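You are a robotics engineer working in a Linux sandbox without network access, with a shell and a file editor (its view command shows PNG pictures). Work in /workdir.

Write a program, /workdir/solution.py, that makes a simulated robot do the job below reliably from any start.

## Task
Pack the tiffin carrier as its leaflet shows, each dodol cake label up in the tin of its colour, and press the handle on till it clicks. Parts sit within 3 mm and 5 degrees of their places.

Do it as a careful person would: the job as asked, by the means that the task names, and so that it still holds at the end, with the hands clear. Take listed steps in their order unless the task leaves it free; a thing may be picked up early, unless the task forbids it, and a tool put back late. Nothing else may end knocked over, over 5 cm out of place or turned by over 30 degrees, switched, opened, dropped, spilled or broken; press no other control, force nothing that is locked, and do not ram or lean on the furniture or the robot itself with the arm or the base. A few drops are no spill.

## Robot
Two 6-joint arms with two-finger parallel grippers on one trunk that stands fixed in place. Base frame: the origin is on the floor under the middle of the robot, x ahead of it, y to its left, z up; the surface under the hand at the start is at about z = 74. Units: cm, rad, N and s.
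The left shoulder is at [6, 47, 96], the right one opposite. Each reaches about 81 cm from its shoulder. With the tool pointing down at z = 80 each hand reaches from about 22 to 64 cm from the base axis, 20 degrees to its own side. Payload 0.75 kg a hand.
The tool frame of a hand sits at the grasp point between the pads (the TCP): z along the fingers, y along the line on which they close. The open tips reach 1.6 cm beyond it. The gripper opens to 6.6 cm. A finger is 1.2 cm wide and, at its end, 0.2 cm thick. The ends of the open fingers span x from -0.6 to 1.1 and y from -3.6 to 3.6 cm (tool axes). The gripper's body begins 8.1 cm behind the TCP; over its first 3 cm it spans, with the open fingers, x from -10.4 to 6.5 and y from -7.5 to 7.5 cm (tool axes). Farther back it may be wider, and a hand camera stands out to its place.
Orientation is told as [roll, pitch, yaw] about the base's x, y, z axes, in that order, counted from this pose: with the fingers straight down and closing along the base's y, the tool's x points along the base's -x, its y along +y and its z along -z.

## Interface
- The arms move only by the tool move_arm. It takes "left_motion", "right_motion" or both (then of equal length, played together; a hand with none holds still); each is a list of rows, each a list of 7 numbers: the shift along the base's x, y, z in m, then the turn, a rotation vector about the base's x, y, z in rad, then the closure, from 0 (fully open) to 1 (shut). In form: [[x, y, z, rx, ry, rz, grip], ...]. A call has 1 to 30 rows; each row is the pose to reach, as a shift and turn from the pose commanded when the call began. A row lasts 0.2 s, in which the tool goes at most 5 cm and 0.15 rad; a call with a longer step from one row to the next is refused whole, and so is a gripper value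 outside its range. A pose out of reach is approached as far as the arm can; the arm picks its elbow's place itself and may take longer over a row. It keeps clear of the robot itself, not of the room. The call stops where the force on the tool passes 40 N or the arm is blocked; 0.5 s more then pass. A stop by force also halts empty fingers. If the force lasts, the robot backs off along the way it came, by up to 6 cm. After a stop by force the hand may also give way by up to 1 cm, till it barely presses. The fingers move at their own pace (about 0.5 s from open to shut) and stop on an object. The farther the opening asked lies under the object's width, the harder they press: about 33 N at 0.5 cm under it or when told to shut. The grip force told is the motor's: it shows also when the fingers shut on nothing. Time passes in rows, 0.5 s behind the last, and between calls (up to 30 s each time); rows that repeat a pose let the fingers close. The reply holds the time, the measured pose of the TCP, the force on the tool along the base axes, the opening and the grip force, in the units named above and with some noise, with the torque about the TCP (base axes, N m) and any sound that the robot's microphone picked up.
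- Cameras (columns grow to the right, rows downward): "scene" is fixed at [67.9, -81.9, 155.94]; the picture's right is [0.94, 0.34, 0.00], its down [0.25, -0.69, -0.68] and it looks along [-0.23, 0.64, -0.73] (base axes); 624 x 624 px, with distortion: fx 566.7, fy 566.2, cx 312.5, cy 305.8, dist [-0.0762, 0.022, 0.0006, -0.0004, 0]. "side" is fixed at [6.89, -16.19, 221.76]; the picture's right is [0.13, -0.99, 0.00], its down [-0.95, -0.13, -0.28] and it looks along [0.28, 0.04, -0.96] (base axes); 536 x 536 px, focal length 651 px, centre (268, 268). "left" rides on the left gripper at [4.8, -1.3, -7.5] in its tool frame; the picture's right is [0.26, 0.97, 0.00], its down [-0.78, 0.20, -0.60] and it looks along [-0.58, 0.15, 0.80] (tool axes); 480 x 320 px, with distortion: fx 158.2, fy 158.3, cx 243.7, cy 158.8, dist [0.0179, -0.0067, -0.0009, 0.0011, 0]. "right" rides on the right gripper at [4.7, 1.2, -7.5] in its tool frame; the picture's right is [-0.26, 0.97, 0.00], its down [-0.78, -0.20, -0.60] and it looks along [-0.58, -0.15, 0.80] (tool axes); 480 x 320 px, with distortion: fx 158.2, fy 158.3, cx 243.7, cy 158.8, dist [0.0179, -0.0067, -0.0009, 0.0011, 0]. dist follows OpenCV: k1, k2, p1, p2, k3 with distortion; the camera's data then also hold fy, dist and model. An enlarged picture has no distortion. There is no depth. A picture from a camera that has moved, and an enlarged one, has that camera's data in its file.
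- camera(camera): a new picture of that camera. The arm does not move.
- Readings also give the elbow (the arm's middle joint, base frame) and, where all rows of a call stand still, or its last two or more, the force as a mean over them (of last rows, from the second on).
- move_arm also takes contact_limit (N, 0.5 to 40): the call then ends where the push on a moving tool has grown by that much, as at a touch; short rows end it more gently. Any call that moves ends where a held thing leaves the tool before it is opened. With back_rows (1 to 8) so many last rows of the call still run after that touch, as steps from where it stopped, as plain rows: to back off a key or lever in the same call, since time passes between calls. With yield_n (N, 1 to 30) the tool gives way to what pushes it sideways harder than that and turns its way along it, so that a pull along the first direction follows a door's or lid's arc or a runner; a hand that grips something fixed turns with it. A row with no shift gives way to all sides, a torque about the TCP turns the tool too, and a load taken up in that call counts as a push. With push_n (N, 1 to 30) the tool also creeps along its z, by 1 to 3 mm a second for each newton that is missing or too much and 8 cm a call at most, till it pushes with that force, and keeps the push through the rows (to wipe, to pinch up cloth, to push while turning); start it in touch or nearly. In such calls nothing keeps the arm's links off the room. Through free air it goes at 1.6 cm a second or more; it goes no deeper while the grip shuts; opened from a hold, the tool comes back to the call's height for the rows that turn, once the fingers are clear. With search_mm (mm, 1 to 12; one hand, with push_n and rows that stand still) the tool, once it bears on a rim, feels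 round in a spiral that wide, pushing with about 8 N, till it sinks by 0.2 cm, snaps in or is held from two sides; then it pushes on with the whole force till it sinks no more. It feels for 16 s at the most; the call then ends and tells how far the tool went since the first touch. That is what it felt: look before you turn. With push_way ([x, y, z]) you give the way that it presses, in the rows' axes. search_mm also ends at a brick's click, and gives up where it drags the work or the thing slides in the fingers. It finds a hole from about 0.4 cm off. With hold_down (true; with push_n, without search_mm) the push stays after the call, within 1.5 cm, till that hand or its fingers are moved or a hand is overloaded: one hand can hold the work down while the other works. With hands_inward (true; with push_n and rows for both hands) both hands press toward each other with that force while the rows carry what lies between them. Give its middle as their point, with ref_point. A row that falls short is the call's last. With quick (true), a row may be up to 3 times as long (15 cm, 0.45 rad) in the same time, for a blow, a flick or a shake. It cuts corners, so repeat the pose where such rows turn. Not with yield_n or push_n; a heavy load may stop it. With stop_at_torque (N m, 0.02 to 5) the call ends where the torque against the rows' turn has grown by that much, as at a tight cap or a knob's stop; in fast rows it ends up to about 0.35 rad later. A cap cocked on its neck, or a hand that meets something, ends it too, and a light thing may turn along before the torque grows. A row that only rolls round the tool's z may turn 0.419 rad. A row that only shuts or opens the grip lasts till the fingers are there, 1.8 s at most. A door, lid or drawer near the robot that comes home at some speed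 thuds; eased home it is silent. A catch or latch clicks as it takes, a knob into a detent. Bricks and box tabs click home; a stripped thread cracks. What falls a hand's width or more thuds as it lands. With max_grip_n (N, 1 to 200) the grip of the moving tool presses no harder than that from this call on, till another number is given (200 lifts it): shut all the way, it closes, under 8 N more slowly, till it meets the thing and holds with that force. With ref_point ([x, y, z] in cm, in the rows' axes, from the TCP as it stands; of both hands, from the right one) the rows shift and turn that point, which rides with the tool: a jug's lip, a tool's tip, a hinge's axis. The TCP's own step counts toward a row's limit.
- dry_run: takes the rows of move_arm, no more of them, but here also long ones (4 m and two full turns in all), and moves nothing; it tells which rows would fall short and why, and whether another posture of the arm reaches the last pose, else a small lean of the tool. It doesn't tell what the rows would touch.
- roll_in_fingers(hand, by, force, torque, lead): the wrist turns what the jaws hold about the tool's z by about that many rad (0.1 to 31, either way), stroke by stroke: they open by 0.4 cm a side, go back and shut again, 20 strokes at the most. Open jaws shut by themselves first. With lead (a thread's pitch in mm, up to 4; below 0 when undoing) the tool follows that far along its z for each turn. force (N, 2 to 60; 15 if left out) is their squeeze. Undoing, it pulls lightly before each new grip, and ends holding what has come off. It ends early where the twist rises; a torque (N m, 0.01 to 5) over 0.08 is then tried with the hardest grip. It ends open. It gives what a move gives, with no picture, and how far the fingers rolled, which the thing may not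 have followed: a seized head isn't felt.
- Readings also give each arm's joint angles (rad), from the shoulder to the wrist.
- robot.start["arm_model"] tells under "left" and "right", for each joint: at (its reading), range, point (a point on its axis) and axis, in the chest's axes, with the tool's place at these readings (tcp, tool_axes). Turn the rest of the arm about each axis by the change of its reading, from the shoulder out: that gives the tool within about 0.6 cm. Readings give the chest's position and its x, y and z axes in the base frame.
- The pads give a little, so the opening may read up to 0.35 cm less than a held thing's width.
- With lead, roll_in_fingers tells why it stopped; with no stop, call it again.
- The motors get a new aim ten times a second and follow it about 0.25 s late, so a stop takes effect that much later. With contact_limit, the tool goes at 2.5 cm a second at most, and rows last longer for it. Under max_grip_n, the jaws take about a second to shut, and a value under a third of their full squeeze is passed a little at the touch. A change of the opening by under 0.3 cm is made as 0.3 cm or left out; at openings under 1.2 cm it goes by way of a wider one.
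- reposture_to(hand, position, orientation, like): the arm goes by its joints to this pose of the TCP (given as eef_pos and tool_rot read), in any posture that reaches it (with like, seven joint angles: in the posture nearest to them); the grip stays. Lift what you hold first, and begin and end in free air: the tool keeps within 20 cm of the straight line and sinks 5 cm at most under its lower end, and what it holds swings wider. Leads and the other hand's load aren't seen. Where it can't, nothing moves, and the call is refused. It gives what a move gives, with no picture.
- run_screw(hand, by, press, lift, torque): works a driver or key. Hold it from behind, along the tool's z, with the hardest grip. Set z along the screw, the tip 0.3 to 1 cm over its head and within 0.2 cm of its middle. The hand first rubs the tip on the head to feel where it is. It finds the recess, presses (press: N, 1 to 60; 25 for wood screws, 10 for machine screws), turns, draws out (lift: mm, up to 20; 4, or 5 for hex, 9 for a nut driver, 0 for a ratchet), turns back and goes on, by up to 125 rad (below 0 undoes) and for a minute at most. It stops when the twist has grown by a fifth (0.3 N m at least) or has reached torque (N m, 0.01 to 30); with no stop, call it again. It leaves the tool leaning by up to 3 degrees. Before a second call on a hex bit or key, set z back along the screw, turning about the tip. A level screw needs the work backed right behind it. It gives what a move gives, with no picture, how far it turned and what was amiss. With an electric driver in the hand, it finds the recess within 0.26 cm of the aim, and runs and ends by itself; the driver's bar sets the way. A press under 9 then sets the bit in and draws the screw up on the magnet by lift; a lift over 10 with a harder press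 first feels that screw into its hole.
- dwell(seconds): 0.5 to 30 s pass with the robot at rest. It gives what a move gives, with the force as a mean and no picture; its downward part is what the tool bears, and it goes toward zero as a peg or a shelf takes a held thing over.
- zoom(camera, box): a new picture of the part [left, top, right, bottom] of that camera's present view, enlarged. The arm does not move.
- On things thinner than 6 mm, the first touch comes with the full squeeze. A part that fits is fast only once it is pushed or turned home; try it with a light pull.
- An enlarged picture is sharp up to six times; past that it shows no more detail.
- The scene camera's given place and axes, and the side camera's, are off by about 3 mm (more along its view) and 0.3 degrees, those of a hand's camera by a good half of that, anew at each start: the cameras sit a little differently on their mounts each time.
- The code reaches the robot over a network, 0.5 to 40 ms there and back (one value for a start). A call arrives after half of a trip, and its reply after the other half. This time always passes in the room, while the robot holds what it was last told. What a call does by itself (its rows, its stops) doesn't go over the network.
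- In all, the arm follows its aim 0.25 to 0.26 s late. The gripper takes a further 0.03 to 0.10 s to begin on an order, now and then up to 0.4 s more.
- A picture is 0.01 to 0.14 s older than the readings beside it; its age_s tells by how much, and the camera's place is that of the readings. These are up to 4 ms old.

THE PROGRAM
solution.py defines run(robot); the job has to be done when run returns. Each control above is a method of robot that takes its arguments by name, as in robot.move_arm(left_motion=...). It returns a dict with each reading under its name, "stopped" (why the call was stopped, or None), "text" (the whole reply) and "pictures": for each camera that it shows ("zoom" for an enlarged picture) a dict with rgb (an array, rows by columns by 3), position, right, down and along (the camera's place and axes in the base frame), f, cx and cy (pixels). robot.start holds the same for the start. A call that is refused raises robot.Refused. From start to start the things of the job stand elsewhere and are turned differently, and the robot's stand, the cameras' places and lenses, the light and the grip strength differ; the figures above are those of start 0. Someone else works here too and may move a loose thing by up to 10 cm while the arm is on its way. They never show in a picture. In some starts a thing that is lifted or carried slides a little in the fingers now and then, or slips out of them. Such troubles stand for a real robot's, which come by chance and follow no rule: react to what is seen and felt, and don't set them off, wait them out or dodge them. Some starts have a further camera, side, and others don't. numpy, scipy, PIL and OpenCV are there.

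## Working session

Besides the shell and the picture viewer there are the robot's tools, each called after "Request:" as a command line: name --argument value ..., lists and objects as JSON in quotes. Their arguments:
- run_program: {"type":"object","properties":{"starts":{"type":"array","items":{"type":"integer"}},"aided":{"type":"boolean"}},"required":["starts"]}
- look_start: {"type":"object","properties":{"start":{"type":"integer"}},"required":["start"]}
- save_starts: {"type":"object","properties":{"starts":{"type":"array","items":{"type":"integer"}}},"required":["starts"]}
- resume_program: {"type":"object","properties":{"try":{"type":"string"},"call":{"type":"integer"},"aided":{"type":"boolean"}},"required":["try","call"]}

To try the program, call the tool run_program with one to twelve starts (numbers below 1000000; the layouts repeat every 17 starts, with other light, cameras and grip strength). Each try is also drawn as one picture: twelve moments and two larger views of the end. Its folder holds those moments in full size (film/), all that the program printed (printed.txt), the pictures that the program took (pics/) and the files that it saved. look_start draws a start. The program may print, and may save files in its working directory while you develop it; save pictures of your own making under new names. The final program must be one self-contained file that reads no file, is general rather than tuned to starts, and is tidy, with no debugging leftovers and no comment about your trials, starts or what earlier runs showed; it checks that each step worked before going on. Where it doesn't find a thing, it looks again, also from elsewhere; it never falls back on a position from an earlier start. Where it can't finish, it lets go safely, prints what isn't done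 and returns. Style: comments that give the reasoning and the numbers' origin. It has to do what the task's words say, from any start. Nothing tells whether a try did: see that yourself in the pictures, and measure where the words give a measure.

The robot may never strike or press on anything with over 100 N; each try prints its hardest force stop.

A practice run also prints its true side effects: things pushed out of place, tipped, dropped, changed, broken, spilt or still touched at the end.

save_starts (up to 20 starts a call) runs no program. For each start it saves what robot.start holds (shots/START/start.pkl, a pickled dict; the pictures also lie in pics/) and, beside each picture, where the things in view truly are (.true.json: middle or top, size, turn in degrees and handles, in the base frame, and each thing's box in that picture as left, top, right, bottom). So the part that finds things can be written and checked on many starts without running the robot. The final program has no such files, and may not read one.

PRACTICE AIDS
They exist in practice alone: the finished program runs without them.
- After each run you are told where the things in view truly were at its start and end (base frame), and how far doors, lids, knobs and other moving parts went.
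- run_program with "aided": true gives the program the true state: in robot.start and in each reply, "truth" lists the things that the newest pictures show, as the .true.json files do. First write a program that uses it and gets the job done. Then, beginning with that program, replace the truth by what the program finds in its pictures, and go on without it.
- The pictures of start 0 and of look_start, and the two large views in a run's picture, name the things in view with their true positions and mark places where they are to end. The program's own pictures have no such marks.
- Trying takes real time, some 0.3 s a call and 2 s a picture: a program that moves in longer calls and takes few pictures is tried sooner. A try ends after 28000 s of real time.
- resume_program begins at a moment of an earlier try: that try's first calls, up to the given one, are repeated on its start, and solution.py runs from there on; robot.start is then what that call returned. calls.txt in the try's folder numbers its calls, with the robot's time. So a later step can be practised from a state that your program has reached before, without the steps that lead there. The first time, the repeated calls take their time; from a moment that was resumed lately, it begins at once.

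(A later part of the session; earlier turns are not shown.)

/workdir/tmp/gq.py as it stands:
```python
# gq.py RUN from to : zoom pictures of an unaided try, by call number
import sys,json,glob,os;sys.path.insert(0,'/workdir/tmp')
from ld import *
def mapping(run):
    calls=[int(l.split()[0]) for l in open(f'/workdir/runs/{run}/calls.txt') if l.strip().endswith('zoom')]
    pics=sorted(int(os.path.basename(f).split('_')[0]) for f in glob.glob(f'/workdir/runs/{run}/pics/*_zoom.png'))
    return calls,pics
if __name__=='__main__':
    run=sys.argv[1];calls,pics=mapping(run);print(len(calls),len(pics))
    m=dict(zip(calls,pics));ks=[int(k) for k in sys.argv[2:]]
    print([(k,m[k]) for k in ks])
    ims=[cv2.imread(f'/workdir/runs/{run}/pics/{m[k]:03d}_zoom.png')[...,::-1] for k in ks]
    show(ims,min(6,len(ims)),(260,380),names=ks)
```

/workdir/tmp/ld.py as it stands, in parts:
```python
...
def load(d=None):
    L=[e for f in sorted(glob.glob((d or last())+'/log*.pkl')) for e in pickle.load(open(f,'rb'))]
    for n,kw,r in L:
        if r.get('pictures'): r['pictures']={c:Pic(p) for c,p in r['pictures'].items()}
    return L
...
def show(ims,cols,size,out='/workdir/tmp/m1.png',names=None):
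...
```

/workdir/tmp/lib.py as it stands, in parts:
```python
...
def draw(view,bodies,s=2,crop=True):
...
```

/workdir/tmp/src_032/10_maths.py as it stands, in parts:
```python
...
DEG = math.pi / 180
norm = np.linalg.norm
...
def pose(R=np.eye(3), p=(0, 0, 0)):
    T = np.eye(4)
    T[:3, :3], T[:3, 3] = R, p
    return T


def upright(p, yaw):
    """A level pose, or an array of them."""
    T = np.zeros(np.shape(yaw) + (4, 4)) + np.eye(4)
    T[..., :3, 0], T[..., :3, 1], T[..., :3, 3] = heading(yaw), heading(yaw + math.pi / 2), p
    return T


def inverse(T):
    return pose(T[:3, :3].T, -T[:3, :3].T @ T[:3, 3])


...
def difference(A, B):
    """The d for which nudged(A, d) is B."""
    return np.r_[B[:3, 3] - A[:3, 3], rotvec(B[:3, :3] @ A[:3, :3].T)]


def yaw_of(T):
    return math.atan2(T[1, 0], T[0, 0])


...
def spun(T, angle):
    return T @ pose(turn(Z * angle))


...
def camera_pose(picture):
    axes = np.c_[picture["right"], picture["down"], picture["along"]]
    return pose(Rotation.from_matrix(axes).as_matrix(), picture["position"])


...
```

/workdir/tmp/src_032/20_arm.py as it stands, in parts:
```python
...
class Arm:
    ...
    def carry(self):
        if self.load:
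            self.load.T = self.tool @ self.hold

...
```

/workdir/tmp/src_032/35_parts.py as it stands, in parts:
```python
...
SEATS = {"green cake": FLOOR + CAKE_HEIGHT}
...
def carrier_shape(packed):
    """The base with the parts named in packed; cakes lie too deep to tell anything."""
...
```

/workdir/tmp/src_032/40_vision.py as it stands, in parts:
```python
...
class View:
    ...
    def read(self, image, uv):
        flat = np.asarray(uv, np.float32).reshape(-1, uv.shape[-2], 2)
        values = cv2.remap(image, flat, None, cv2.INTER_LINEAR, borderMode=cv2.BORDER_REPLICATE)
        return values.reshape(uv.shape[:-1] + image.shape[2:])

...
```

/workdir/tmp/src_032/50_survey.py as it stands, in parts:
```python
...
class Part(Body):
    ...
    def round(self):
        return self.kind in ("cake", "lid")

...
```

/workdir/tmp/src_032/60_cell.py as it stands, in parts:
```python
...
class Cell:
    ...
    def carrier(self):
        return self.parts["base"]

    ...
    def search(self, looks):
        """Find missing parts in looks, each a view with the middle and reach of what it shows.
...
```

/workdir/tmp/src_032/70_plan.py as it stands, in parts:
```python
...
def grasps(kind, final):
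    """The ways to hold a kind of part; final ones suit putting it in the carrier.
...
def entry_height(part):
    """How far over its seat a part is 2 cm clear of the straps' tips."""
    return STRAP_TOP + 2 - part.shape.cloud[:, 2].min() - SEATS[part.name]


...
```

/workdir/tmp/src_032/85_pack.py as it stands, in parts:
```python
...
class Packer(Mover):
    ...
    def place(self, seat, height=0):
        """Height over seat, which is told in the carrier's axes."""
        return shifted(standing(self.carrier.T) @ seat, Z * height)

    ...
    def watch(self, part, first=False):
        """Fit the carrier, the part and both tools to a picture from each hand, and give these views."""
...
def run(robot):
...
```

```bash
cd /workdir && cat src/20_arm.py; sed -n 1,75p src/50_survey.py; cat build.py
```

```text
# ----------------------------------------------------------------------------
# The arms
# ----------------------------------------------------------------------------

FULL_OPENING = 6.6
# Link lengths, from the joint points of robot.start["arm_model"].
UPPER_ARM, FOREARM, WRIST_TO_TCP = np.array([5.96, 0, 30.0]), 30.0, 20.0
FOREARM_RADIUS = 3.2
LINK_TO_TOOL = np.array([[0, 0, 1.0], [0, 1, 0], [-1, 0, 0]])
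JOINTS = [0, 1, 3, 4, 5, 6]  # the third of the seven readings is a fixed joint
# Friction makes each joint trail its command. This is that lag, measured by stepping the
# joints to and fro, less its scatter: a correction should fall short rather than overshoot.
JOINT_LAG = np.array([1.5, 11.5, 5.5, 2, 2, 0.5]) / 1000
JOINT_MARGIN = np.array([0.15, 0.07, 0.15, 0.3, 0.25, 0.35])  # to the joints' ends, for corrections
WAY_MARGIN = np.array([0.04, 0.03, 0.04, 0.04, 0.15, 0.04])  # in passing; the arm's sag bends the wrist the most
STRETCH = 58.5  # the arm is straight at 60.6 from shoulder to wrist; the rest is for corrections


class Arm:
    """One arm: its kinematics, and moves that make up for the joints' friction.

    The tool lies some degrees and millimetres from where the motors read it.
    That error is learnt from pictures, and all poses given here are true ones.
    Rows are always reckoned from the latest reading, so a stopped call leaves
    nothing out of step.
    """

    def __init__(self, robot, hand):
        self.robot, self.hand, self.other = robot, hand, None
        self.note(robot.start)
        model = robot.start["arm_model"][hand]
        self.shoulder = np.array(model["point"][1]) + robot.start["chest position"]
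        self.limits = np.array(model["range"])[JOINTS]
        self.side = 1 if hand == "left" else -1
        self.mirror = np.array([-self.side, 1, 1, -self.side, 1, -self.side])
        self.mount = inverse(self.read) @ camera_pose(robot.start["pictures"][hand])
        self.trailing = np.zeros(6)  # -1..1: on which side of its play each joint lies
        self.error, self.errors = np.zeros(6), []
        self.closure, self.clicks = 0.0, 0
        self.load, self.hold = None, np.eye(4)  # the part in the fingers, its pose in tool axes

    def note(self, reply):
        R = Rotation.from_euler("xyz", reply[self.hand + "_tool_rot"]).as_matrix()
        self.read = pose(R @ DOWN, reply[self.hand + "_eef_pos"])
        self.angles = np.array(reply[self.hand + "_joint angles"])[JOINTS]
        self.opening = reply[self.hand + "_opening"]

    def command(self, rows, **options):
        try:
            reply = self.robot.move_arm(**{self.hand + "_motion": rows}, **options)
        except self.robot.Refused as refusal:
            raise Trouble(f"a move of the {self.hand} arm was refused: {refusal}") from refusal
        for arm in (self, self.other):
            arm.note(reply)
        self.carry()
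        if any(sound in str(reply.get("heard")) for sound in ("click", "snap")):
            self.clicks += 1
            if "push_n" not in options and (not self.load or self.load.kind == "handle"):
                self.load = None  # to move it now would be to move the whole carrier
                raise Trouble("the handle has clicked home before it was pressed")
        if self.load and "left the tool" in str(reply["stopped"]):
            self.load.T[2, 3], self.load.lost = TABLE + self.load.sizes.rest, True
            self.load = None
        if reply["stopped"]:
            raise Trouble(f"the {self.hand} arm {reply['stopped']}")

    def carry(self):
        if self.load:
            self.load.T = self.tool @ self.hold

    @property
    def tool(self):
        return nudged(self.read, self.error)

    @property
    def shape(self):
        return gripper_shape(round(self.opening, 1), self.side)

    @property
    def points(self):
        """Points on the hand and the arm's links, for the other arm to keep clear of."""
        elbow, wrist, _ = self.links(self.angles)
        bones = np.vstack([np.linspace(self.shoulder, elbow, 8), np.linspace(elbow, wrist, 12)])
        return np.vstack([moved(self.tool, self.shape.hedge)]
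                         + [bones + FOREARM_RADIUS * k * way for way in (X, Y, Z) for k in (-1, 1)])

    @property
    def body(self):
        """The arm as it may hide things from a fixed camera."""
        shape, block = Shape(), corners(*[(-FOREARM_RADIUS, FOREARM_RADIUS)] * 3)
        joints = self.shoulder, *self.links(self.angles)[:2]
        shape.solids = [Solid(np.vstack([block + a, block + b])) for a, b in zip(joints, joints[1:])]
        shape.solids += [Solid(moved(self.tool, solid.vertices)) for solid in self.shape.solids]
        return Body(shape, np.eye(4))

    def learn(self, true):
        self.error = difference(self.read, true)
        self.errors.append((true, self.error))

    def recall(self, goal):
        """Take on the error last seen in the posture most like goal's; less, the less alike."""
        def apart(entry):
            return norm(entry[0][:3, 3] - goal[:3, 3]) + 30 * norm(entry[0][:3, 2] - goal[:3, 2])
        if self.errors:
            nearest = min(reversed(self.errors), key=lambda entry: apart(entry) // 5)
            self.error = nearest[1] * math.exp(-(apart(nearest) / 50) ** 2)
            self.carry()

    def links(self, q):
        """Elbow, wrist and tool pose at joint angles q."""
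        q = q * self.mirror
        waist = turn(Z * q[0])
        fore = waist @ turn(Y * (q[1] + q[2] - math.pi / 2))
        hand = fore @ turn(X * q[3]) @ turn(Y * q[4]) @ turn(X * q[5])
        elbow = self.shoulder + waist @ turn(Y * q[1]) @ UPPER_ARM
        wrist = elbow + FOREARM * fore[:, 0]
        return elbow, wrist, pose(hand @ LINK_TO_TOOL, wrist + WRIST_TO_TCP * hand[:, 0])

    def stretch(self, T):
        """Distance from shoulder to wrist, for one pose or an array of them."""
        return norm(T[..., :3, 3] - WRIST_TO_TCP * T[..., :3, 2] - self.shoulder, axis=-1)

    def distance(self, points):
        """How far points lie from the shoulder, seen from above."""
        return norm((points - self.shoulder)[..., :2], axis=-1)

    def effort(self, T):
        """How awkward an array of poses is, from the stretch and the roll; infinite out of reach."""
        out = unit((T[..., :3, 3] - self.shoulder) * [1, 1, 0])
        natural = unit(np.cross(np.cross(Z, out), T[..., :3, 2]))  # the tool's x in the middle of its roll
        roll = np.arccos(np.clip((natural * T[..., :3, 0]).sum(-1), -1, 1))
        stretch = self.stretch(T)
        return np.where(stretch < STRETCH, 0.04 * (stretch - 54).clip(0) + 0.02 * roll ** 2, np.inf)

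    def solve(self, T, near=None):
        """Joint angles for a tool pose, elbow up; with near, the wrist posture next to it."""
        w = T[:3, 3] - WRIST_TO_TCP * T[:3, 2] - self.shoulder
        upper = norm(UPPER_ARM)
        d = np.clip(norm(w), 5, upper + FOREARM - 1e-3)
        waist, rise = math.atan2(w[1], w[0]), math.atan2(w[2], math.hypot(w[0], w[1]))
        shoulder = (math.atan2(UPPER_ARM[2], UPPER_ARM[0]) - rise
                    - math.acos((upper ** 2 + d * d - FOREARM ** 2) / (2 * upper * d)))
        dip = math.acos((FOREARM ** 2 + d * d - upper ** 2) / (2 * FOREARM * d)) - rise
        W = (turn(Z * waist) @ turn(Y * dip)).T @ T[:3, :3] @ LINK_TO_TOOL.T
        q = self.mirror * [waist, shoulder, dip - shoulder + math.pi / 2,
                           math.atan2(W[1, 0], -W[2, 0]), math.acos(np.clip(W[0, 0], -1, 1)),
                           math.atan2(W[0, 1], W[0, 2])]
        if near is not None:
            flipped = q * [1, 1, 1, 1, -1, 1] + [0, 0, 0, math.pi, 0, math.pi]
            q = min((near + wrap(k - near) for k in (q, flipped)), key=lambda k: norm(k - near))
        return q

    def reaches(self, T, stretch=STRETCH, margin=JOINT_MARGIN, bend=0.25):
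        """Whether T can be held with room for corrections, the wrist bent well off straight."""
        if not 22 < self.stretch(T) < stretch:
            return False
        q = self.solve(T)
        return bool(np.all(q > self.limits[:, 0] + margin) and np.all(q < self.limits[:, 1] - margin)
                    and q[4] > bend and abs(q[3]) < 2.0)

    def posture(self, T, near):
        """Joint angles for T or, at the edge of the reach, for a pose just inside it.

        A row out of reach ends its call, and at a nearly straight elbow the joints' friction reads as 40 N.
        """
        inward = unit(self.shoulder - backed(T, WRIST_TO_TCP)[:3, 3])
        T = shifted(T, inward * max(self.stretch(T) - STRETCH - 0.7, 0))
        return self.solve(T, near).clip(self.limits[:, 0] + WAY_MARGIN, self.limits[:, 1] - WAY_MARGIN)

    def follow(self, path, rest=2, **options):
        """Go through the poses of path, one to a row, and stay for rest more rows."""
        path = [nudged(T, -self.error) for T in list(path) + [path[-1]] * rest]
        while path:
            q = self.solve(self.read, self.angles)
            origin, rows = self.links(q + JOINT_LAG * self.trailing)[2], [np.zeros(6)]
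            # A call takes 30 rows of up to 5 cm and 0.15 rad; its rotation vectors must not wrap at half a turn.
            while path and len(rows) < 28 and norm(rows[-1][3:]) < 2.2:
                aim = path.pop(0)
                ahead = self.posture(aim, q)
                # A joint counts as having turned round once it is to go back by 2 mrad.
                self.trailing = np.clip(self.trailing + (ahead - q) / 0.001, -1, 1)
                q = ahead
                row = difference(origin, self.links(q + JOINT_LAG * self.trailing)[2])
                count = math.ceil(max(norm((row - rows[-1])[:3]) / 4.9, norm((row - rows[-1])[3:]) / 0.145, 1))
                rows += list(np.linspace(rows[-1], row, count + 1)[1:])
            self.command([[*map(float, row[:3] / 100), *map(float, row[3:]), self.closure] for row in rows[1:31]],
                         **options)
            # The tool comes to rest up to 2 cm off its command; a push moves it by design.
            short = difference(self.read, aim)
            if not options and max(norm(short[:3]) / 4, norm(short[3:]) / 0.35) > 1:
                raise Trouble(f"the {self.hand} arm fell {norm(short[:3]):.0f} cm short")

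    def line(self, goal, step=3.0, start=None):
        """Poses along the straight line to goal, step cm or 0.12 rad apart."""
        start = self.tool if start is None else start
        d = difference(start, goal)
        count = max(1, math.ceil(max(norm(d[:3]) / step, norm(d[3:]) / 0.12)))
        return [nudged(start, d * k / count) for k in range(1, count + 1)]

    def sweep(self, start, goal, onward, step=3.0):
        """Poses on an arc round the shoulder from start to goal. The tool turns as the joints would
        on their way from the present posture to the pose onward, so the wrist rolls the way round that it can."""
        a, b = self.solve(start, self.angles), self.solve(goal, self.solve(onward))
        ends = [T[:3, 3] - self.shoulder for T in (start, goal)]
        ends = [np.array([math.hypot(*p[:2]), bearing(p), p[2]]) for p in ends]
        radial, around, rise = ends[1] - ends[0]
        length = norm([radial, around * max(ends[0][0], ends[1][0]), rise])
        count = max(1, math.ceil(max(length / step, np.abs(b - a).max() / 0.11,
                                     norm(difference(start, goal)[3:]) / 0.11)))
        path = []
        for share in np.arange(1, count + 1) / count:
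            radius, angle, z = ends[0] + share * (ends[1] - ends[0])
            path.append(pose(self.links(a + share * (b - a))[2][:3, :3],
                             self.shoulder + radius * heading(angle) + z * Z))
        return path

    def go(self, goal, step=3.0, **options):
        self.follow(self.line(goal, step), **options)

    def settle(self, goal, within, tries=4):
        """Go to goal and correct till the readings are within so many cm of it.

        Each try ends about 1 mm off, by chance, however small or slow its step.
        """
        for _ in range(tries):
            d = difference(self.tool, goal)
            if max(norm(d[:2]), abs(d[2]) / 2, 5 * norm(d[3:])) < within:
                break
            self.go(goal, 1.5)

    def grip(self, opening, force=200):
        self.closure = float(np.clip(1 - opening / FULL_OPENING, 0, 1))
        self.command([[0, 0, 0, 0, 0, 0, self.closure]] * 3, max_grip_n=force)


# ----------------------------------------------------------------------------
# Recognising the parts
# ----------------------------------------------------------------------------

# Hue in degrees and saturation of the four colours, and of the wood that the tins' glossy walls mirror.
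COLOURS = {"green": (105, 0.47), "yellow": (43, 0.78), "red": (7, 0.70), "purple": (285, 0.42)}
WOOD = (31, 0.35)
SEEN = 0.4  # parts match their edges by 0.5 to 0.85, a bare table or a wrong place by 0.35 or less


class Part(Body):
    def __init__(self, name, T):
        self.name, self.kind = name, name.split()[-1]
        self.sizes = KINDS[self.kind]
        self.level = False  # known to lie flat
        self.sighted = False  # a hand's camera has told its turn
        self.surveyed = False  # a fixed camera has shown it
        self.lost = False  # its pose is a guess, good only to keep clear of it
        super().__init__(self.sizes.shape, T)

    @property
    def round(self):
        return self.kind in ("cake", "lid")

    @property
    def keyed(self):
        """Whether it is round but for its lugs or straps."""
        return self.kind in ("tin", "base")

    @property
    def points(self):
        return moved(self.T, self.shape.cloud)

    @property
    def centre(self):
        """Its middle, in its own axes."""
        return Z * 2.45 * (self.kind == "handle")

    @property
    def middle(self):
        return moved(self.T, self.centre)

    @property
    def footprint(self):
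        """Points all over what it may rest on, in its own axes."""
        if self.kind == "handle":  # either side of its bar, of the sockets and of the grip
            return np.vstack([corners(np.linspace(-6.2, 6.2, 32), [-1.02, 1.02], [0, 0.38]),
                              corners([-6.2, -5.2, 5.2, 6.2], [-1.02, 1.02], [1.47]),
                              corners(np.linspace(-3.2, 3.2, 17), [-0.93, 0.93], [GRIP_HEIGHT])])
        return np.vstack([circle(self.sizes.foot * k / 6, -self.sizes.rest, 1 + 10 * k) for k in range(7)])

    @property
    def discs(self):
        """Seen from above, discs round these points of it cover it; their radius is its span."""
        reach = {"handle": 4.3, "tin": 1.3, "base": 0.9}.get(self.kind, 0)
        return self.centre + np.outer([-1, -0.33, 0.33, 1] if reach else [0], reach * X)

    def overlaps(self, other):
        """Whether two parts would lie more than 2.5 cm into each other."""
        apart = moved(self.T, self.discs)[:, None] - moved(other.T, other.discs)
        return norm(apart[..., :2], axis=-1).min() < self.sizes.span + other.sizes.span - 2.5

    def doubts(self, shift, angle):
        """A doubt about this part's pose; a round part's turn about its axis is left alone."""
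        return doubts(shift, shift, angle, 1e-5 if self.round else angle)

    def flat(self, p, yaw):
        """Its pose with the middle over p, when it lies as now but on a flat surface at p's height."""
        R = turn(Z * yaw)
        if self.kind == "handle":  # on its side; the grip is thinner than the bar is wide and droops a little
            R = R @ turn(X * math.copysign(92 * DEG, self.T[2, 1]))
        return pose(R, p + Z * self.sizes.rest - (R @ self.centre) * [1, 1, 0])


import glob,sys,re
s=''.join(open(f).read() for f in sorted(glob.glob('/workdir/src/*.py')))
if 'final' in sys.argv: s=re.sub(r'^ *#D .*\n','',s,flags=re.M)
else:
    s=s.replace('#D ','')+open('/workdir/tmp/dev.py').read()
    for extra in sys.argv[1:]: s+=open(extra).read()
compile(s,'solution.py','exec');open('/workdir/solution.py','w').write(s);print(len(s.split('\n')),'lines')
```

Request:
save_starts --starts '[131014]'

```text
shots/131014: start.pkl, pics/000_scene.true.json, pics/000_right.true.json, pics/000_left.true.json, pics/000_side.true.json
```

```bash
cd /workdir && cp solution.py tmp/solution_032.py && cat tmp/dev.py && sed -n 75,199p src/50_survey.py | grep -n "def find" -A32 && grep -n "def grasps" -A48 src/70_plan.py && grep -n "def tool_for" -A16 src/80_work.py && grep -n "def entry_height" -A8 src/70_plan.py
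```

```text
import pickle, traceback, time, re
TRUTH = {}
class Rec:
    """records all calls"""
    def __init__(s, robot):
        s._r = robot; s.start = robot.start; s.Refused = robot.Refused; s.log = [('start', {}, robot.start)]; s.sounds = []; s.n = 0
    def __getattr__(s, n):
        def f(**kw):
            r = getattr(s._r, n)(**kw); s.log.append((n, kw, dict(r, pictures={c: dict(p, rgb=cv2.imencode('.png', p['rgb'])[1].tobytes()) for c, p in r.get('pictures', {}).items()}))); s.n += 1
            TRUTH.update({t['name']: t for t in r.get('truth', [])})
            extra = [l for l in r['text'].split('\n') if n != 'zoom' and not re.match(r'(time|left_|right_|chest|left joints|right joints|stops so far)', l)]
            if extra: s.sounds += extra; dbg('  ## ' + ' / '.join(extra)[:300])
            return r
        return f
    def heard(s):
        o, s.sounds = s.sounds, []; return len(o)
    def tag(s, name, **kw): s.log.append(('tag', dict(name=name, **kw), {}))
    def save(s):
        for k in range(0, len(s.log), 250): pickle.dump(s.log[k:k + 250], open('log%02d.pkl' % (k // 250), 'wb'))
DBG = []; REC = [None]
def dbg(t): DBG.append('%3d %s' % (REC[0].n if REC[0] else 0, t))
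def fmt(d): return '(%.2f %.2f %.2f|%.1f %.1f %.1f)' % (*d[:3], *(d[3:] / DEG))
def true_name(n): return dict(base='green tiffin tin', lid='tiffin lid', handle='tiffin handle').get(n) or n.replace(' tin', ' tiffin tin').replace(' cake', ' dodol cake')
OFF = dict(base=-5.45, tin=2.25, cake=1.3, lid=-.8, handle=-2.45)
def centre(p): return p.T[:3, 3] - OFF[p.kind] * p.T[:3, 2]
def vs(p):
    t = TRUTH.get(true_name(p.name))
    if not t: return ''
    return 'vs[%.1f %.1f %.1f t%.0f/%d y%.0f]' % (*(centre(p) - t['centre']), tilt_of(p.T) / DEG, t['tilt'], 0 if p.round else wrap(yaw_of(p.T) / DEG - t['yaw'], 180))
def vs_rel(p, c):
    t, u = TRUTH.get(true_name(p.name)), TRUTH.get(true_name('base'))
    if not (t and u): return ''
    return 'rel[%.2f %.2f %.2f t%d/%d y%.0f]' % (*(centre(p) - centre(c) - t['centre'] + u['centre']), t['tilt'], u['tilt'], 0 if p.round else wrap((yaw_of(p.T) - yaw_of(c.T)) / DEG - t['yaw'] + u['yaw'], 180))
def dbg_parts(cell, what):
    if REC[0]: REC[0].tag(what, parts={n: p.T for n, p in cell.parts.items()}, boards=list(cell.boards), packed=cell.packed, truth=dict(TRUTH))
    bad = [f'{n} {vs(p)}' for n, p in cell.parts.items() if true_name(n) in TRUTH and norm(centre(p) - TRUTH[true_name(n)]['centre']) > 1.3]
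    dbg(f'{what}: boards={len(cell.boards)} missing={cell.missing} {bad or ""}')
def dbg_watch(free, poses, scores, fits):
    far, near, carrier, part = [copy.copy(k) for k in free]
    far.T, near.T, carrier.T, part.T = poses
    dbg(f"   watch {np.round(100*np.array(scores)).astype(int)} {np.argmax([sum(f[0]) for f in fits])} dt={norm(difference(near.prior,near.T)[:3]):.2f} {vs_rel(part,carrier)}")
    if REC[0]: REC[0].tag('watch', far=far.camera, near=near.camera, tool=near.T, carrier=carrier.T, part=part.T, pname=part.name, truth=dict(TRUTH))
def dbg_lead(*a): pass
def dbg_handle(*a): pass
def dbg_track(p, name, s):
    if (p.name not in name and (name or p.kind != 'base')) or s < p.sizes.least: dbg(f'  untracked {p.name} as {name} {s:.2f} {vs(p)}')
def true_misfit(p):
    t, b = TRUTH.get(true_name(p.name)), TRUTH.get(true_name('base'))
    if not (t and b): return ''
    d = np.array(t['centre']) - b['centre'] + [0, 0, 5.45 + OFF[p.kind] - SEATS[p.name]]
    return 'true[%.1f %.1f %.1f t%d]' % (*d, t['tilt'])
real_run = run
def run(robot):
    REC[0] = robot = Rec(robot); t0 = time.process_time()
    try: real_run(robot)
    except Exception:
        dbg(traceback.format_exc()); print(traceback.format_exc()[-400:])
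    finally:
        dbg('cpu %.0f mem %d' % (time.process_time() - t0, __import__('resource').getrusage(0).ru_maxrss // 1024)); open('dbg.txt', 'w').write('\n'.join(DBG) + '\n'); robot.save()
94:def find(view, part, reach, angle=0.07, spin=0):
95-    """Seek part within reach of where it is thought to be: the score and the pose in this view.
96-
97-    With spin, the turn of a tin or the base may be that far off. It is then also sought
98-    without its lugs or straps, and the likeliest turns are tried on that place.
99-    """
100-    fits = [seek(view, part, part.doubts(0.3, angle), reach)]
101-    if not (spin and part.keyed):
102-        return fits[0]
103-    start, shape, part.shape = part.T, part.shape, part.shape.plain
104-    _, plain = seek(view, part, doubts(0.3, 0.3, angle, 1e-5), reach)
105-    part.T, part.shape = plain, shape
106-    for turned in spins(view, part, spin, 3):
107-        part.T = spun(plain, turned)
108-        fits.append(seek(view, part, part.doubts(0.15, 0.03), 0.4, 12))
109-    # By its mean strength, a turn that hides the lugs would look best. So the edges' strength is
110-    # summed as far as it exceeds that of chance, and a turn costs up to 4 edge samples.
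111-    merits = []
112-    for _, part.T in fits:
113-        merits.append((strengths(view, part) - 0.25).sum() - 4 * min(abs(spin_between(start, part.T)) / 0.3, 1))
114-    part.T = start
115-    return fits[np.argmax(merits)]
116-
117-
118-def rest_on(view, part, height, doubt, tilt):
119-    """Fit part to a view, given the height of its origin: that tells the distance better than its size."""
120-    eye = view.camera[:3, 3]
121-    part.T = shifted(part.T, (part.T[:3, 3] - eye) * (height - part.T[2, 3]) / (part.T[2, 3] - eye[2]))
122-    part.prior, part.doubt = part.T, part.doubts(2.0, 0.1)
123-    part.doubt[2:5] = doubt, tilt, tilt
124-    adjust([view], [part], 0.25, 5)
125-    return match(view, part), part.T
64:def grasps(kind, final):
65-    """The ways to hold a kind of part; final ones suit putting it in the carrier.
66-
67-    A leaning tool reaches up to 15 cm farther, but only an upright one passes between the straps. The
68-    handle is packed with a level tool, and there the lean spares the wrist a bend of over 90 degrees.
69-    """
70-    leans = (0, -14, 14, -27, 27, -38, 38, -48, 48)[:9 if not final else 7 if kind == "handle" else 1]
71-    found = (wall_grasps(leans, final) if kind in ("tin", "base") else
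72-             handle_grasps(leans, final) if kind == "handle" else round_grasps(kind, leans, final))
73-    points, opening = KINDS[kind].shape.cloud, KINDS[kind].opening
74-    if kind == "base":
75-        return list(filter(None, (past_straps(grasp, points[points[:, 2] > 0.5], opening) for grasp in found)))
76-    return [grasp for grasp in found if all(hand_gap(gripper_shape(opening, side), T, points, False) > 0.7
77-                                            for side in (-1, 1) for T in grasp[:2])]
78-
79-
80-def past_straps(grasp, straps, opening):
81-    """A grasp on the base if the gripper clears its straps all the way in and out, priced by that room.
82-
83-    Till the first look the tool may be 2.5 cm off, so that look is taken from where it has 3 cm.
84-    """
85-    def gaps(T, opening, distances):
86-        return [min(hand_gap(gripper_shape(opening, side), backed(T, d), straps) for side in (-1, 1))
87-                for d in distances]
88-
89-    if min(gaps(grasp.held, opening, range(0, 20, 2))) < 0.7:
90-        return None
91-    distances = np.arange(3.0, 22, 1.5)
92-    wide = gaps(grasp.approach, FULL_OPENING, distances)
93-    least = min(wide + gaps(grasp.approach, opening, range(3)))
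94-    hover = max(d + 1.5 for d, gap in zip(distances, wide) if gap < 3 or d < HOVER)
95-    return grasp._replace(cost=grasp.cost + 0.3 * max(2.5 - least, 0), hover=hover) if least > 1.2 else None
96-
97-
98-def hand_gap(shape, T, points, fingers=True):
99-    """The least distance, up to 9 cm, from a gripper at T to points."""
100-    local = moved(inverse(T), points)
101-    local = local[norm(local + 9 * Z, axis=1) < 20]
102-    return min(solid.distance(local).min(initial=9) for solid in shape.solids[0 if fingers else 2:])
103-
104-
105-def arm_gap(arm, shape, T, points):
106-    elbow, wrist, _ = arm.links(arm.solve(T))
107-    return min(hand_gap(shape, T, points), from_segment(points, elbow, wrist).min(initial=9) - FOREARM_RADIUS)
108-
109-
110-def platform_gap(points):
111-    """The points' least distance from the platform that the robot stands on."""
112-    return np.maximum(points[:, 0] - PLATFORM_FRONT, points[:, 2] - PLATFORM_TOP).min()
178:    def tool_for(self, arm, grasp, goal):
179-        """The tool's pose that brings its load to goal.
180-
181-        A cake that hangs a little askew is left so, and so is any part if levelling it takes the
182-        arm out of reach. Its lowest edge then comes to goal's foot, and it settles when it is let go.
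183-        """
184-        tool, part = goal @ inverse(arm.hold), arm.load
185-        if part.kind != "cake" and arm.reaches(tool, STRETCH + 0.5, 0.05):
186-            return tool
187-        R = (goal @ grasp.held)[:3, :3]
188-        off = moved(goal, part.footprint) - moved(arm.hold, part.footprint) @ R.T
189-        return pose(R, [*off.mean(0)[:2], off[:, 2].max()])
190-
191-    def put(self, arm, grasp, goal):
192-        part = arm.load
193-        self.travel(arm, shifted(self.tool_for(arm, grasp, goal), LIFT * Z))
194-        self.check_hold(arm)
121:def entry_height(part):
122-    """How far over its seat a part is 2 cm clear of the straps' tips."""
123-    return STRAP_TOP + 2 - part.shape.cloud[:, 2].min() - SEATS[part.name]
124-
125-
126-def way_in(part, tool):
127-    """Poses that the right tool passes on its way to the pose tool, where part is seated, and away from it."""
128-    return [backed(tool, 7 if part.kind == "handle" else 2)] + [
129-        shifted(tool, Z * height) for height in np.linspace(0, entry_height(part), 4)]
```

```bash
cd /workdir && grep -n "def handle_grasps" -A28 src/70_plan.py; cat > tmp/rp.py <<'E'
# offline replay of the handle's watches of an unaided try
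exec(open('/workdir/tmp/lib.py').read());import json
from gq import mapping
def fmt(d): return '(%.2f %.2f %.2f|%.1f %.1f %.1f)' % (*d[:3], *(d[3:] / DEG))
def dbg(t): print(t)
def dbg_watch(free,poses,scores,fits): print('   watch',np.round(100*np.array(scores)).astype(int),[round(float(sum(f[0])),2) for f in fits])
class RB:
    def __init__(s,run):
        s.run=run;s.start=pickle.load(open(f'/workdir/shots/{run.split("start")[1]}/start.pkl','rb'));s.q=[];s.m=dict(zip(*mapping(run)))
    def pic(s,k):
        f=f'/workdir/runs/{s.run}/pics/{s.m[k]:03d}_zoom';p=json.load(open(f+'.json'));p['rgb']=cv2.imread(f+'.png')[...,::-1].copy();return p
    def zoom(s,camera,box): return dict(pictures=dict(zoom=s.pic(s.q.pop(0))))
def ortho(T):
    u,_,v=np.linalg.svd(T[:3,:3]);return pose(u@v,T[:3,3])
def setup(run,xy,yaw):
    rb=RB(run);c=Packer(rb);c.packed=tuple(SEATS)[:-1]
    base=Part('base',upright(np.array([*xy,79.3]),yaw*DEG));base.shape=carrier_shape(c.packed);c.parts={'base':base};c.yaw=yaw*DEG;c.entered=True
    return c,rb
def at(c,rb,k):
    for a,j in ((c.left,k),(c.right,k+1)): a.read=ortho(camera_pose(rb.pic(j))@inverse(a.mount))
    c.right.carry();rb.q=[k,k+1]
E
cat > tmp/r1.py <<'E'
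exec(open('/workdir/tmp/rp.py').read())
yaw=float(sys.argv[1])
c,rb=setup('033_start131014',(42.9,-26.6),yaw)
h=Part('handle',np.eye(4));c.parts['handle']=h;c.right.opening=1.6
at(c,rb,700)
seat=upright(Z*SEATS['handle'],0)
best=min(((norm(difference(c.place(spun(seat,s),entry_height(h))@g.held,c.right.read)*[1,1,1,10,10,10]),i,s) for i,g in enumerate(grasps('handle',True)) for s in (0,math.pi)))
g=grasps('handle',True)[best[1]];seat=spun(seat,best[2]);print(best,fmt(difference(c.place(seat,entry_height(h))@g.held,c.right.read)))
c.right.load,c.right.hold=h,inverse(g.held)
ims=[]
for k in (700,704,707,710,717):
    at(c,rb,k);far,near=c.watch(h,first=k==700)
    print(k,fmt(difference(c.place(seat),h.T)),'car',c.carrier.T[:3,3].round(2),round(yaw_of(c.carrier.T)/DEG,1),'errR',fmt(c.right.error),'errL',fmt(c.left.error))
    if k in(700,710,717): ims+=[draw(v,[c.carrier,h],2,False) for v in (far,near)]
show(ims,2,(720,480))
E
python tmp/r1.py -141
```

```text
39:def handle_grasps(leans, final):
40-    """On a handle that lies on either side: across its grip or, if only to move it, on its bar."""
41-    for roll, up, lean in itertools.product((0, 180), (-1, 1), leans):
42-        for slant in (0, 10, 20) if final else (0, -12, 12, 24):  # above 0 from the grip's side
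43-            R = turn(X * up * (slant - 90) * DEG) @ tool_axes(roll, lean)
44-            # The grip's axis lies 0.95 over the table; the shut fingers end 0.1 over it, or higher.
45-            corner = 1.15 * abs(R[1, 1]) + 0.6 * abs(R[1, 0])
46-            beyond = min((0.85 - corner) / abs(R[1, 2]), 0.75)
47-            if beyond > 0.35:
48-                yield grasp_at(GRIP_HEIGHT * Z + (beyond - 0.9) * R[:, 2], R, GRIP_WIDTH,
49-                               abs(lean) / (260 if final else 130) + abs(slant) / 80)
50-        for tip in () if final else (0, 15, 30):
51-            yield grasp_at(np.array([0, 0.35 * up, 0.2]), turn(X * -up * math.pi / 2) @ tool_axes(roll, lean),
52-                           (0.08, 0.8), 0.1 + abs(lean) / 130 + tip / 90, X * -up * tip * DEG)
53-
54-
55-def round_grasps(kind, leans, final):
56-    """On the lid's knob, or across a cake: high up to pack it, since the fingers widen and the tin is narrow."""
57-    for roll, lean in itertools.product(range(0, 360, 15), leans):
58-        height, width = ((1.85 - abs(lean) / 130, (1.7, 2.4)) if kind == "lid"
59-                         else (-0.45 if final else -0.9, (5.0, 5.9)))
60-        yield grasp_at(Z * height, tool_axes(roll, lean), width, abs(lean) / 130)
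61-
62-
63-@functools.cache
64-def grasps(kind, final):
65-    """The ways to hold a kind of part; final ones suit putting it in the carrier.
66-
67-    A leaning tool reaches up to 15 cm farther, but only an upright one passes between the straps. The
(np.float64(1.4121554384391255), 47, 0) (-0.69 1.08 -0.33|0.1 -2.6 -1.0)
700 (0.29 -0.51 3.43|-1.1 -2.6 1.5) car [ 42.68 -26.23  79.29] -140.3 errR (0.01 -0.86 0.39|-2.1 -1.7 -2.5) errL (0.26 0.60 0.26|-1.1 -0.4 0.6)
704 (0.06 -1.86 3.12|-2.8 -2.0 -1.3) car [ 42.63 -26.12  79.26] -139.6 errR (-0.16 -1.20 0.31|-2.7 -1.6 -2.7) errL (0.26 0.60 0.27|-1.1 -0.4 0.6)
707 (0.24 -1.65 2.85|-3.0 -1.7 -0.7) car [ 42.63 -26.13  79.25] -139.8 errR (-0.13 -1.30 0.37|-2.1 -1.3 -2.6) errL (0.26 0.60 0.28|-1.1 -0.4 0.6)
710 (0.40 -1.55 1.17|-3.4 -1.6 0.3) car [ 42.63 -26.13  79.24] -140.4 errR (-0.11 -1.40 0.34|-1.7 -1.8 -2.8) errL (0.26 0.60 0.28|-1.2 -0.4 0.6)
717 (0.40 -1.95 0.67|-1.4 -0.2 -3.3) car [ 42.66 -26.16  79.24] -140.9 errR (0.08 -1.48 0.25|-0.6 -1.9 -3.5) errL (0.26 0.61 0.28|-1.2 -0.4 0.6)
```

View /workdir/tmp/m1.png

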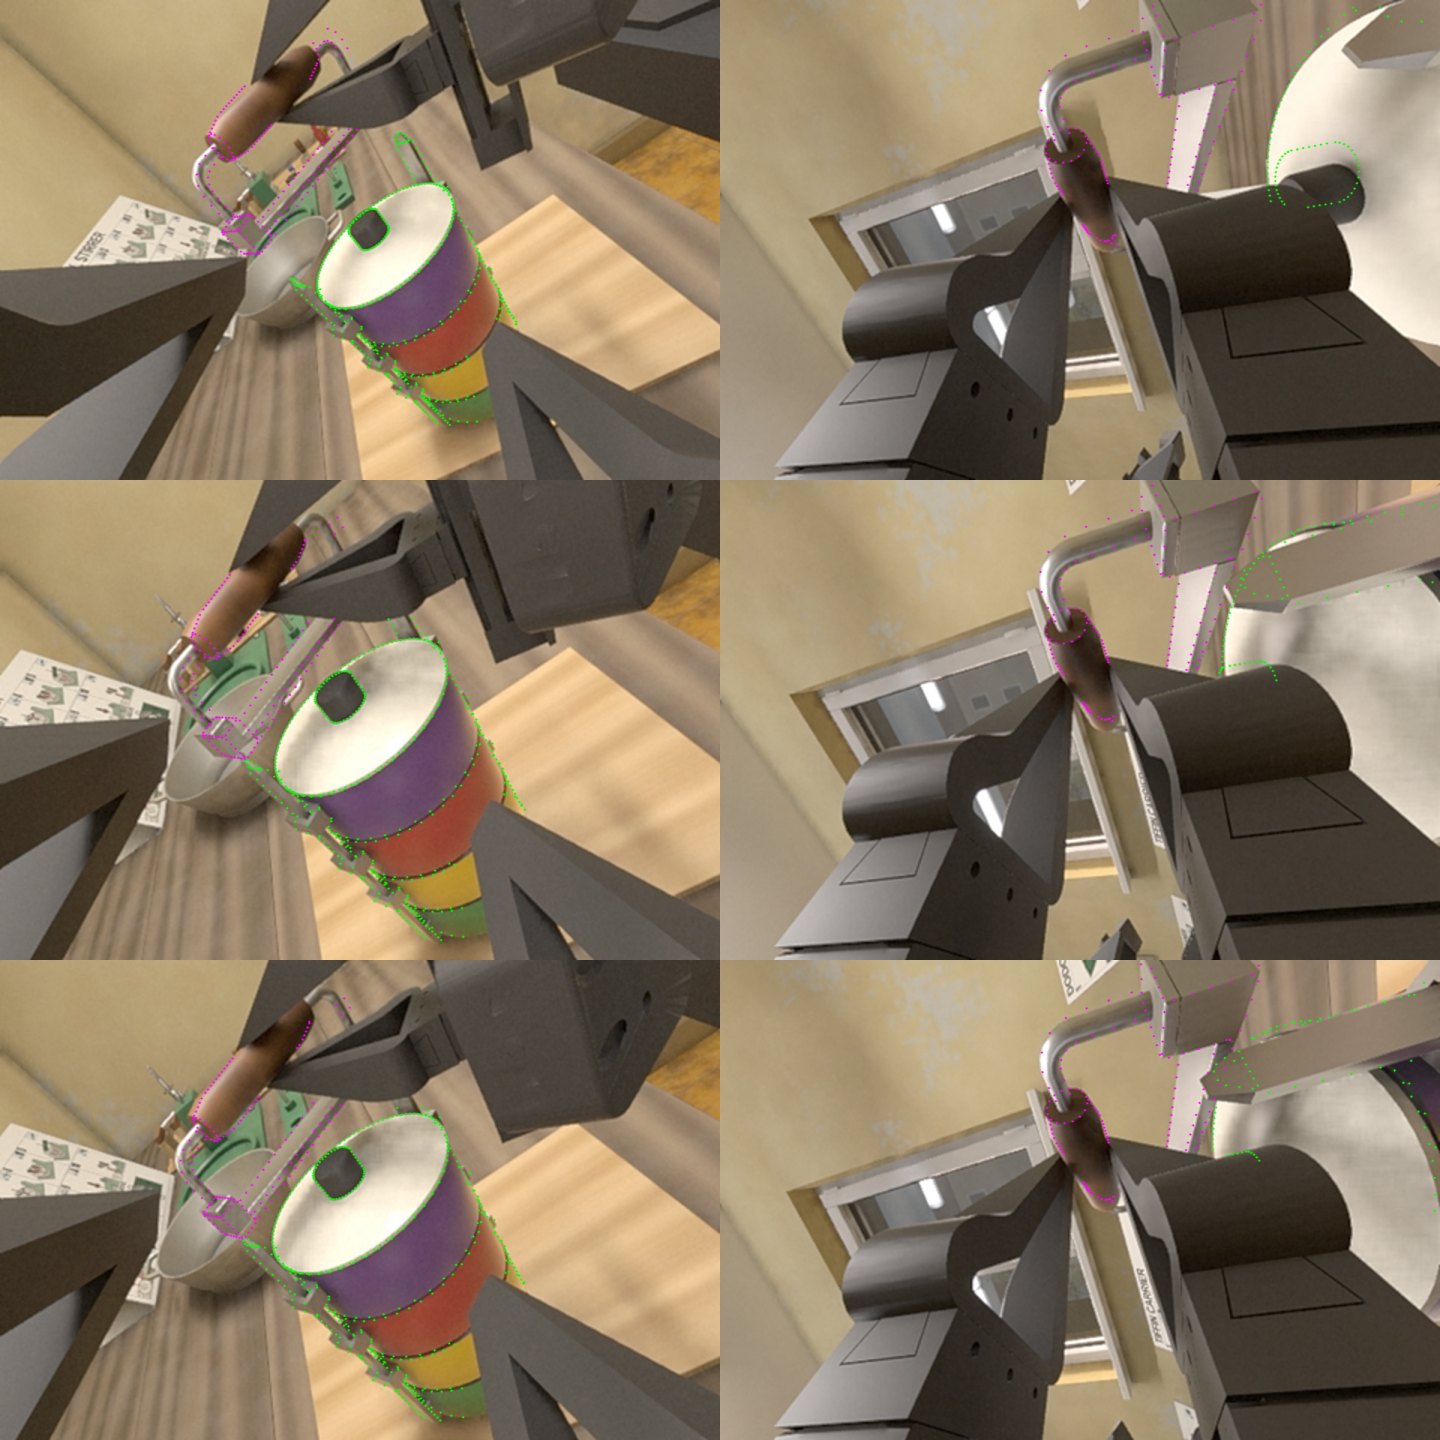

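```bash
cd /workdir && nproc && free -g | head -2 && df -h . | tail -1 && for d in runs/*; do if [ -f $d/dbg.txt ]; then n=$(ls $d/log*.pkl 2>/dev/null | wc -l); p=$(grep -c poke $d/dbg.txt); [ $p -gt 0 ] && echo -n "$(basename $d):$n:$p "; fi; done; echo; cat > tmp/r2.py <<'E'
import glob,re
for d in sorted(glob.glob('/workdir/runs/0[23]*')):
    try: L=open(d+'/dbg.txt').read().split('\n')
    except: continue
    i=[k for k,l in enumerate(L) if 'MOVE handle' in l and 'final=True' in l]
    if not i: continue
    out=[]
    for l in L[i[0]:]:
        m=re.search(r'watch \[(.*?)\].*rel\[(\S+) (\S+) (\S+) .* y(\S+)\]',l)
        if m: out.append('%.1f'%((float(m[2])**2+float(m[3])**2)**.5)+'/'+m[1].split()[2])
        if 'poke' in l: out.append('P')
    print(d[14:],' '.join(out[:14]))
E
python tmp/r2.py
```

```text
2
               total        used        free      shared  buff/cache   available
Mem:               3           0           3           0           0           3
/dev/vda        252G   15G   67G  18% /
022_start6003:1:1 023_start6003:1:3 024_start6003:2:19 027_start7002:4:1 027_start7008:4:3 027_start7009:4:1 027_start7010:3:1 027_start7011:4:1 027_start7012:4:1 027_start7013:5:1 027_start7014:4:3 028_start20014:4:1 028_start31010:4:1 028_start42006:4:1 028_start53002:3:1 028_start64015:4:1 028_start75011:3:1 028_start86007:4:1 028_start97003:4:1 031_start8004:4:1 031_start9008:4:1 031_start9009:4:1 031_start9011:4:1 031_start9012:4:1 031_start9013:4:1 031_start9015:3:1 031_start9016:4:1 
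020_start106 0.1/59 0.1/62 0.1/61 0.0/57 0.1/58
020_start5030 0.3/64 0.2/55 0.2/53 0.1/59
020_start6001 0.4/66 0.4/69 0.3/67 0.4/67 0.0/66
020_start6003 0.2/58 0.2/60 0.3/59 0.2/51 0.6/55 0.2/59 0.5/51
020_start6008 0.2/50 0.3/55 0.2/55 0.3/46 0.6/52 0.3/54 0.3/49
020_start6010 0.3/70 0.3/63 0.3/63 0.3/59 0.3/61 0.3/50 0.2/49 0.2/53 0.2/49 0.1/50 0.1/52 0.2/49 0.1/64
020_start6011 0.2/48 0.2/59 0.2/50 0.1/61
020_start6012 0.3/49 0.2/53 0.1/53 0.1/49 0.1/56
020_start6014 0.2/62 0.2/74 0.2/77 0.3/76 0.2/65 0.2/61 0.2/62 0.2/71
020_start6015 0.0/60 0.0/58 0.2/54 0.1/52 0.1/65
022_start6003 0.3/59 0.3/58 0.2/54 0.2/56 P 0.2/61
023_start6003 0.3/59 0.2/61 0.2/59 0.2/54 P 0.3/58 0.3/58 P 0.3/55 0.2/58 0.3/58 P 0.1/64
024_start6003 0.2/58 0.3/58 0.3/62 0.2/54 0.3/57 P 0.3/55 0.3/56 P 0.3/52 0.2/56 P 0.3/57 0.2/54
027_start7002 0.3/59 0.2/72 0.2/73 0.2/50 P 0.1/56
027_start7008 0.4/54 0.3/60 0.2/59 0.2/58 0.2/59 P 0.1/63 0.2/62 P 0.1/57 0.2/59 P 0.0/57
027_start7009 0.2/57 0.1/58 0.1/52 P 0.2/59
027_start7010 0.2/74 0.2/75 0.3/71 P 0.2/64
027_start7011 0.2/56 0.3/59 0.2/54 0.2/55 P 0.1/56
027_start7012 0.2/57 0.1/68 0.1/61 P 0.0/57
027_start7013 0.3/79 0.3/75 0.2/61 0.3/59 P 0.1/70
027_start7014 0.4/56 0.3/58 0.2/61 0.3/59 0.3/60 P 0.2/61 0.3/63 0.3/64 0.3/62 P 0.1/56 0.1/60 P
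028_start20014 0.0/61 0.0/61 0.1/57 P 0.1/58
028_start31010 0.1/61 0.2/60 0.2/59 0.2/58 P 0.1/62
028_start42006 0.2/54 0.1/60 0.2/52 0.1/53 P 0.2/61
028_start53002 0.1/64 0.1/63 0.1/63 P 0.1/69
028_start64015 0.1/78 0.1/82 0.0/72 P 0.1/70
028_start75011 0.2/58 0.2/58 0.2/56 0.3/57 P 0.2/58
028_start86007 0.1/60 0.2/58 0.2/60 P 0.1/59
028_start97003 0.2/60 0.3/59 0.2/57 0.2/59 P 0.1/60
031_start8004 0.1/57 0.2/63 0.1/60 P 0.1/61
031_start9008 0.1/76 0.1/79 0.1/67 P 0.1/67
031_start9009 0.2/67 0.2/67 0.1/63 P 0.1/64
031_start9011 0.2/58 0.3/61 0.2/61 0.2/61 P 0.1/57
031_start9012 0.1/62 0.0/60 0.0/55 0.1/56 P 0.1/61
031_start9013 0.2/59 0.1/76 0.1/67 0.2/65 P 0.1/63
031_start9015 0.1/55 0.0/60 0.1/57 P 0.1/61
031_start9016 0.3/75 0.3/78 0.3/77 P 0.3/64
```

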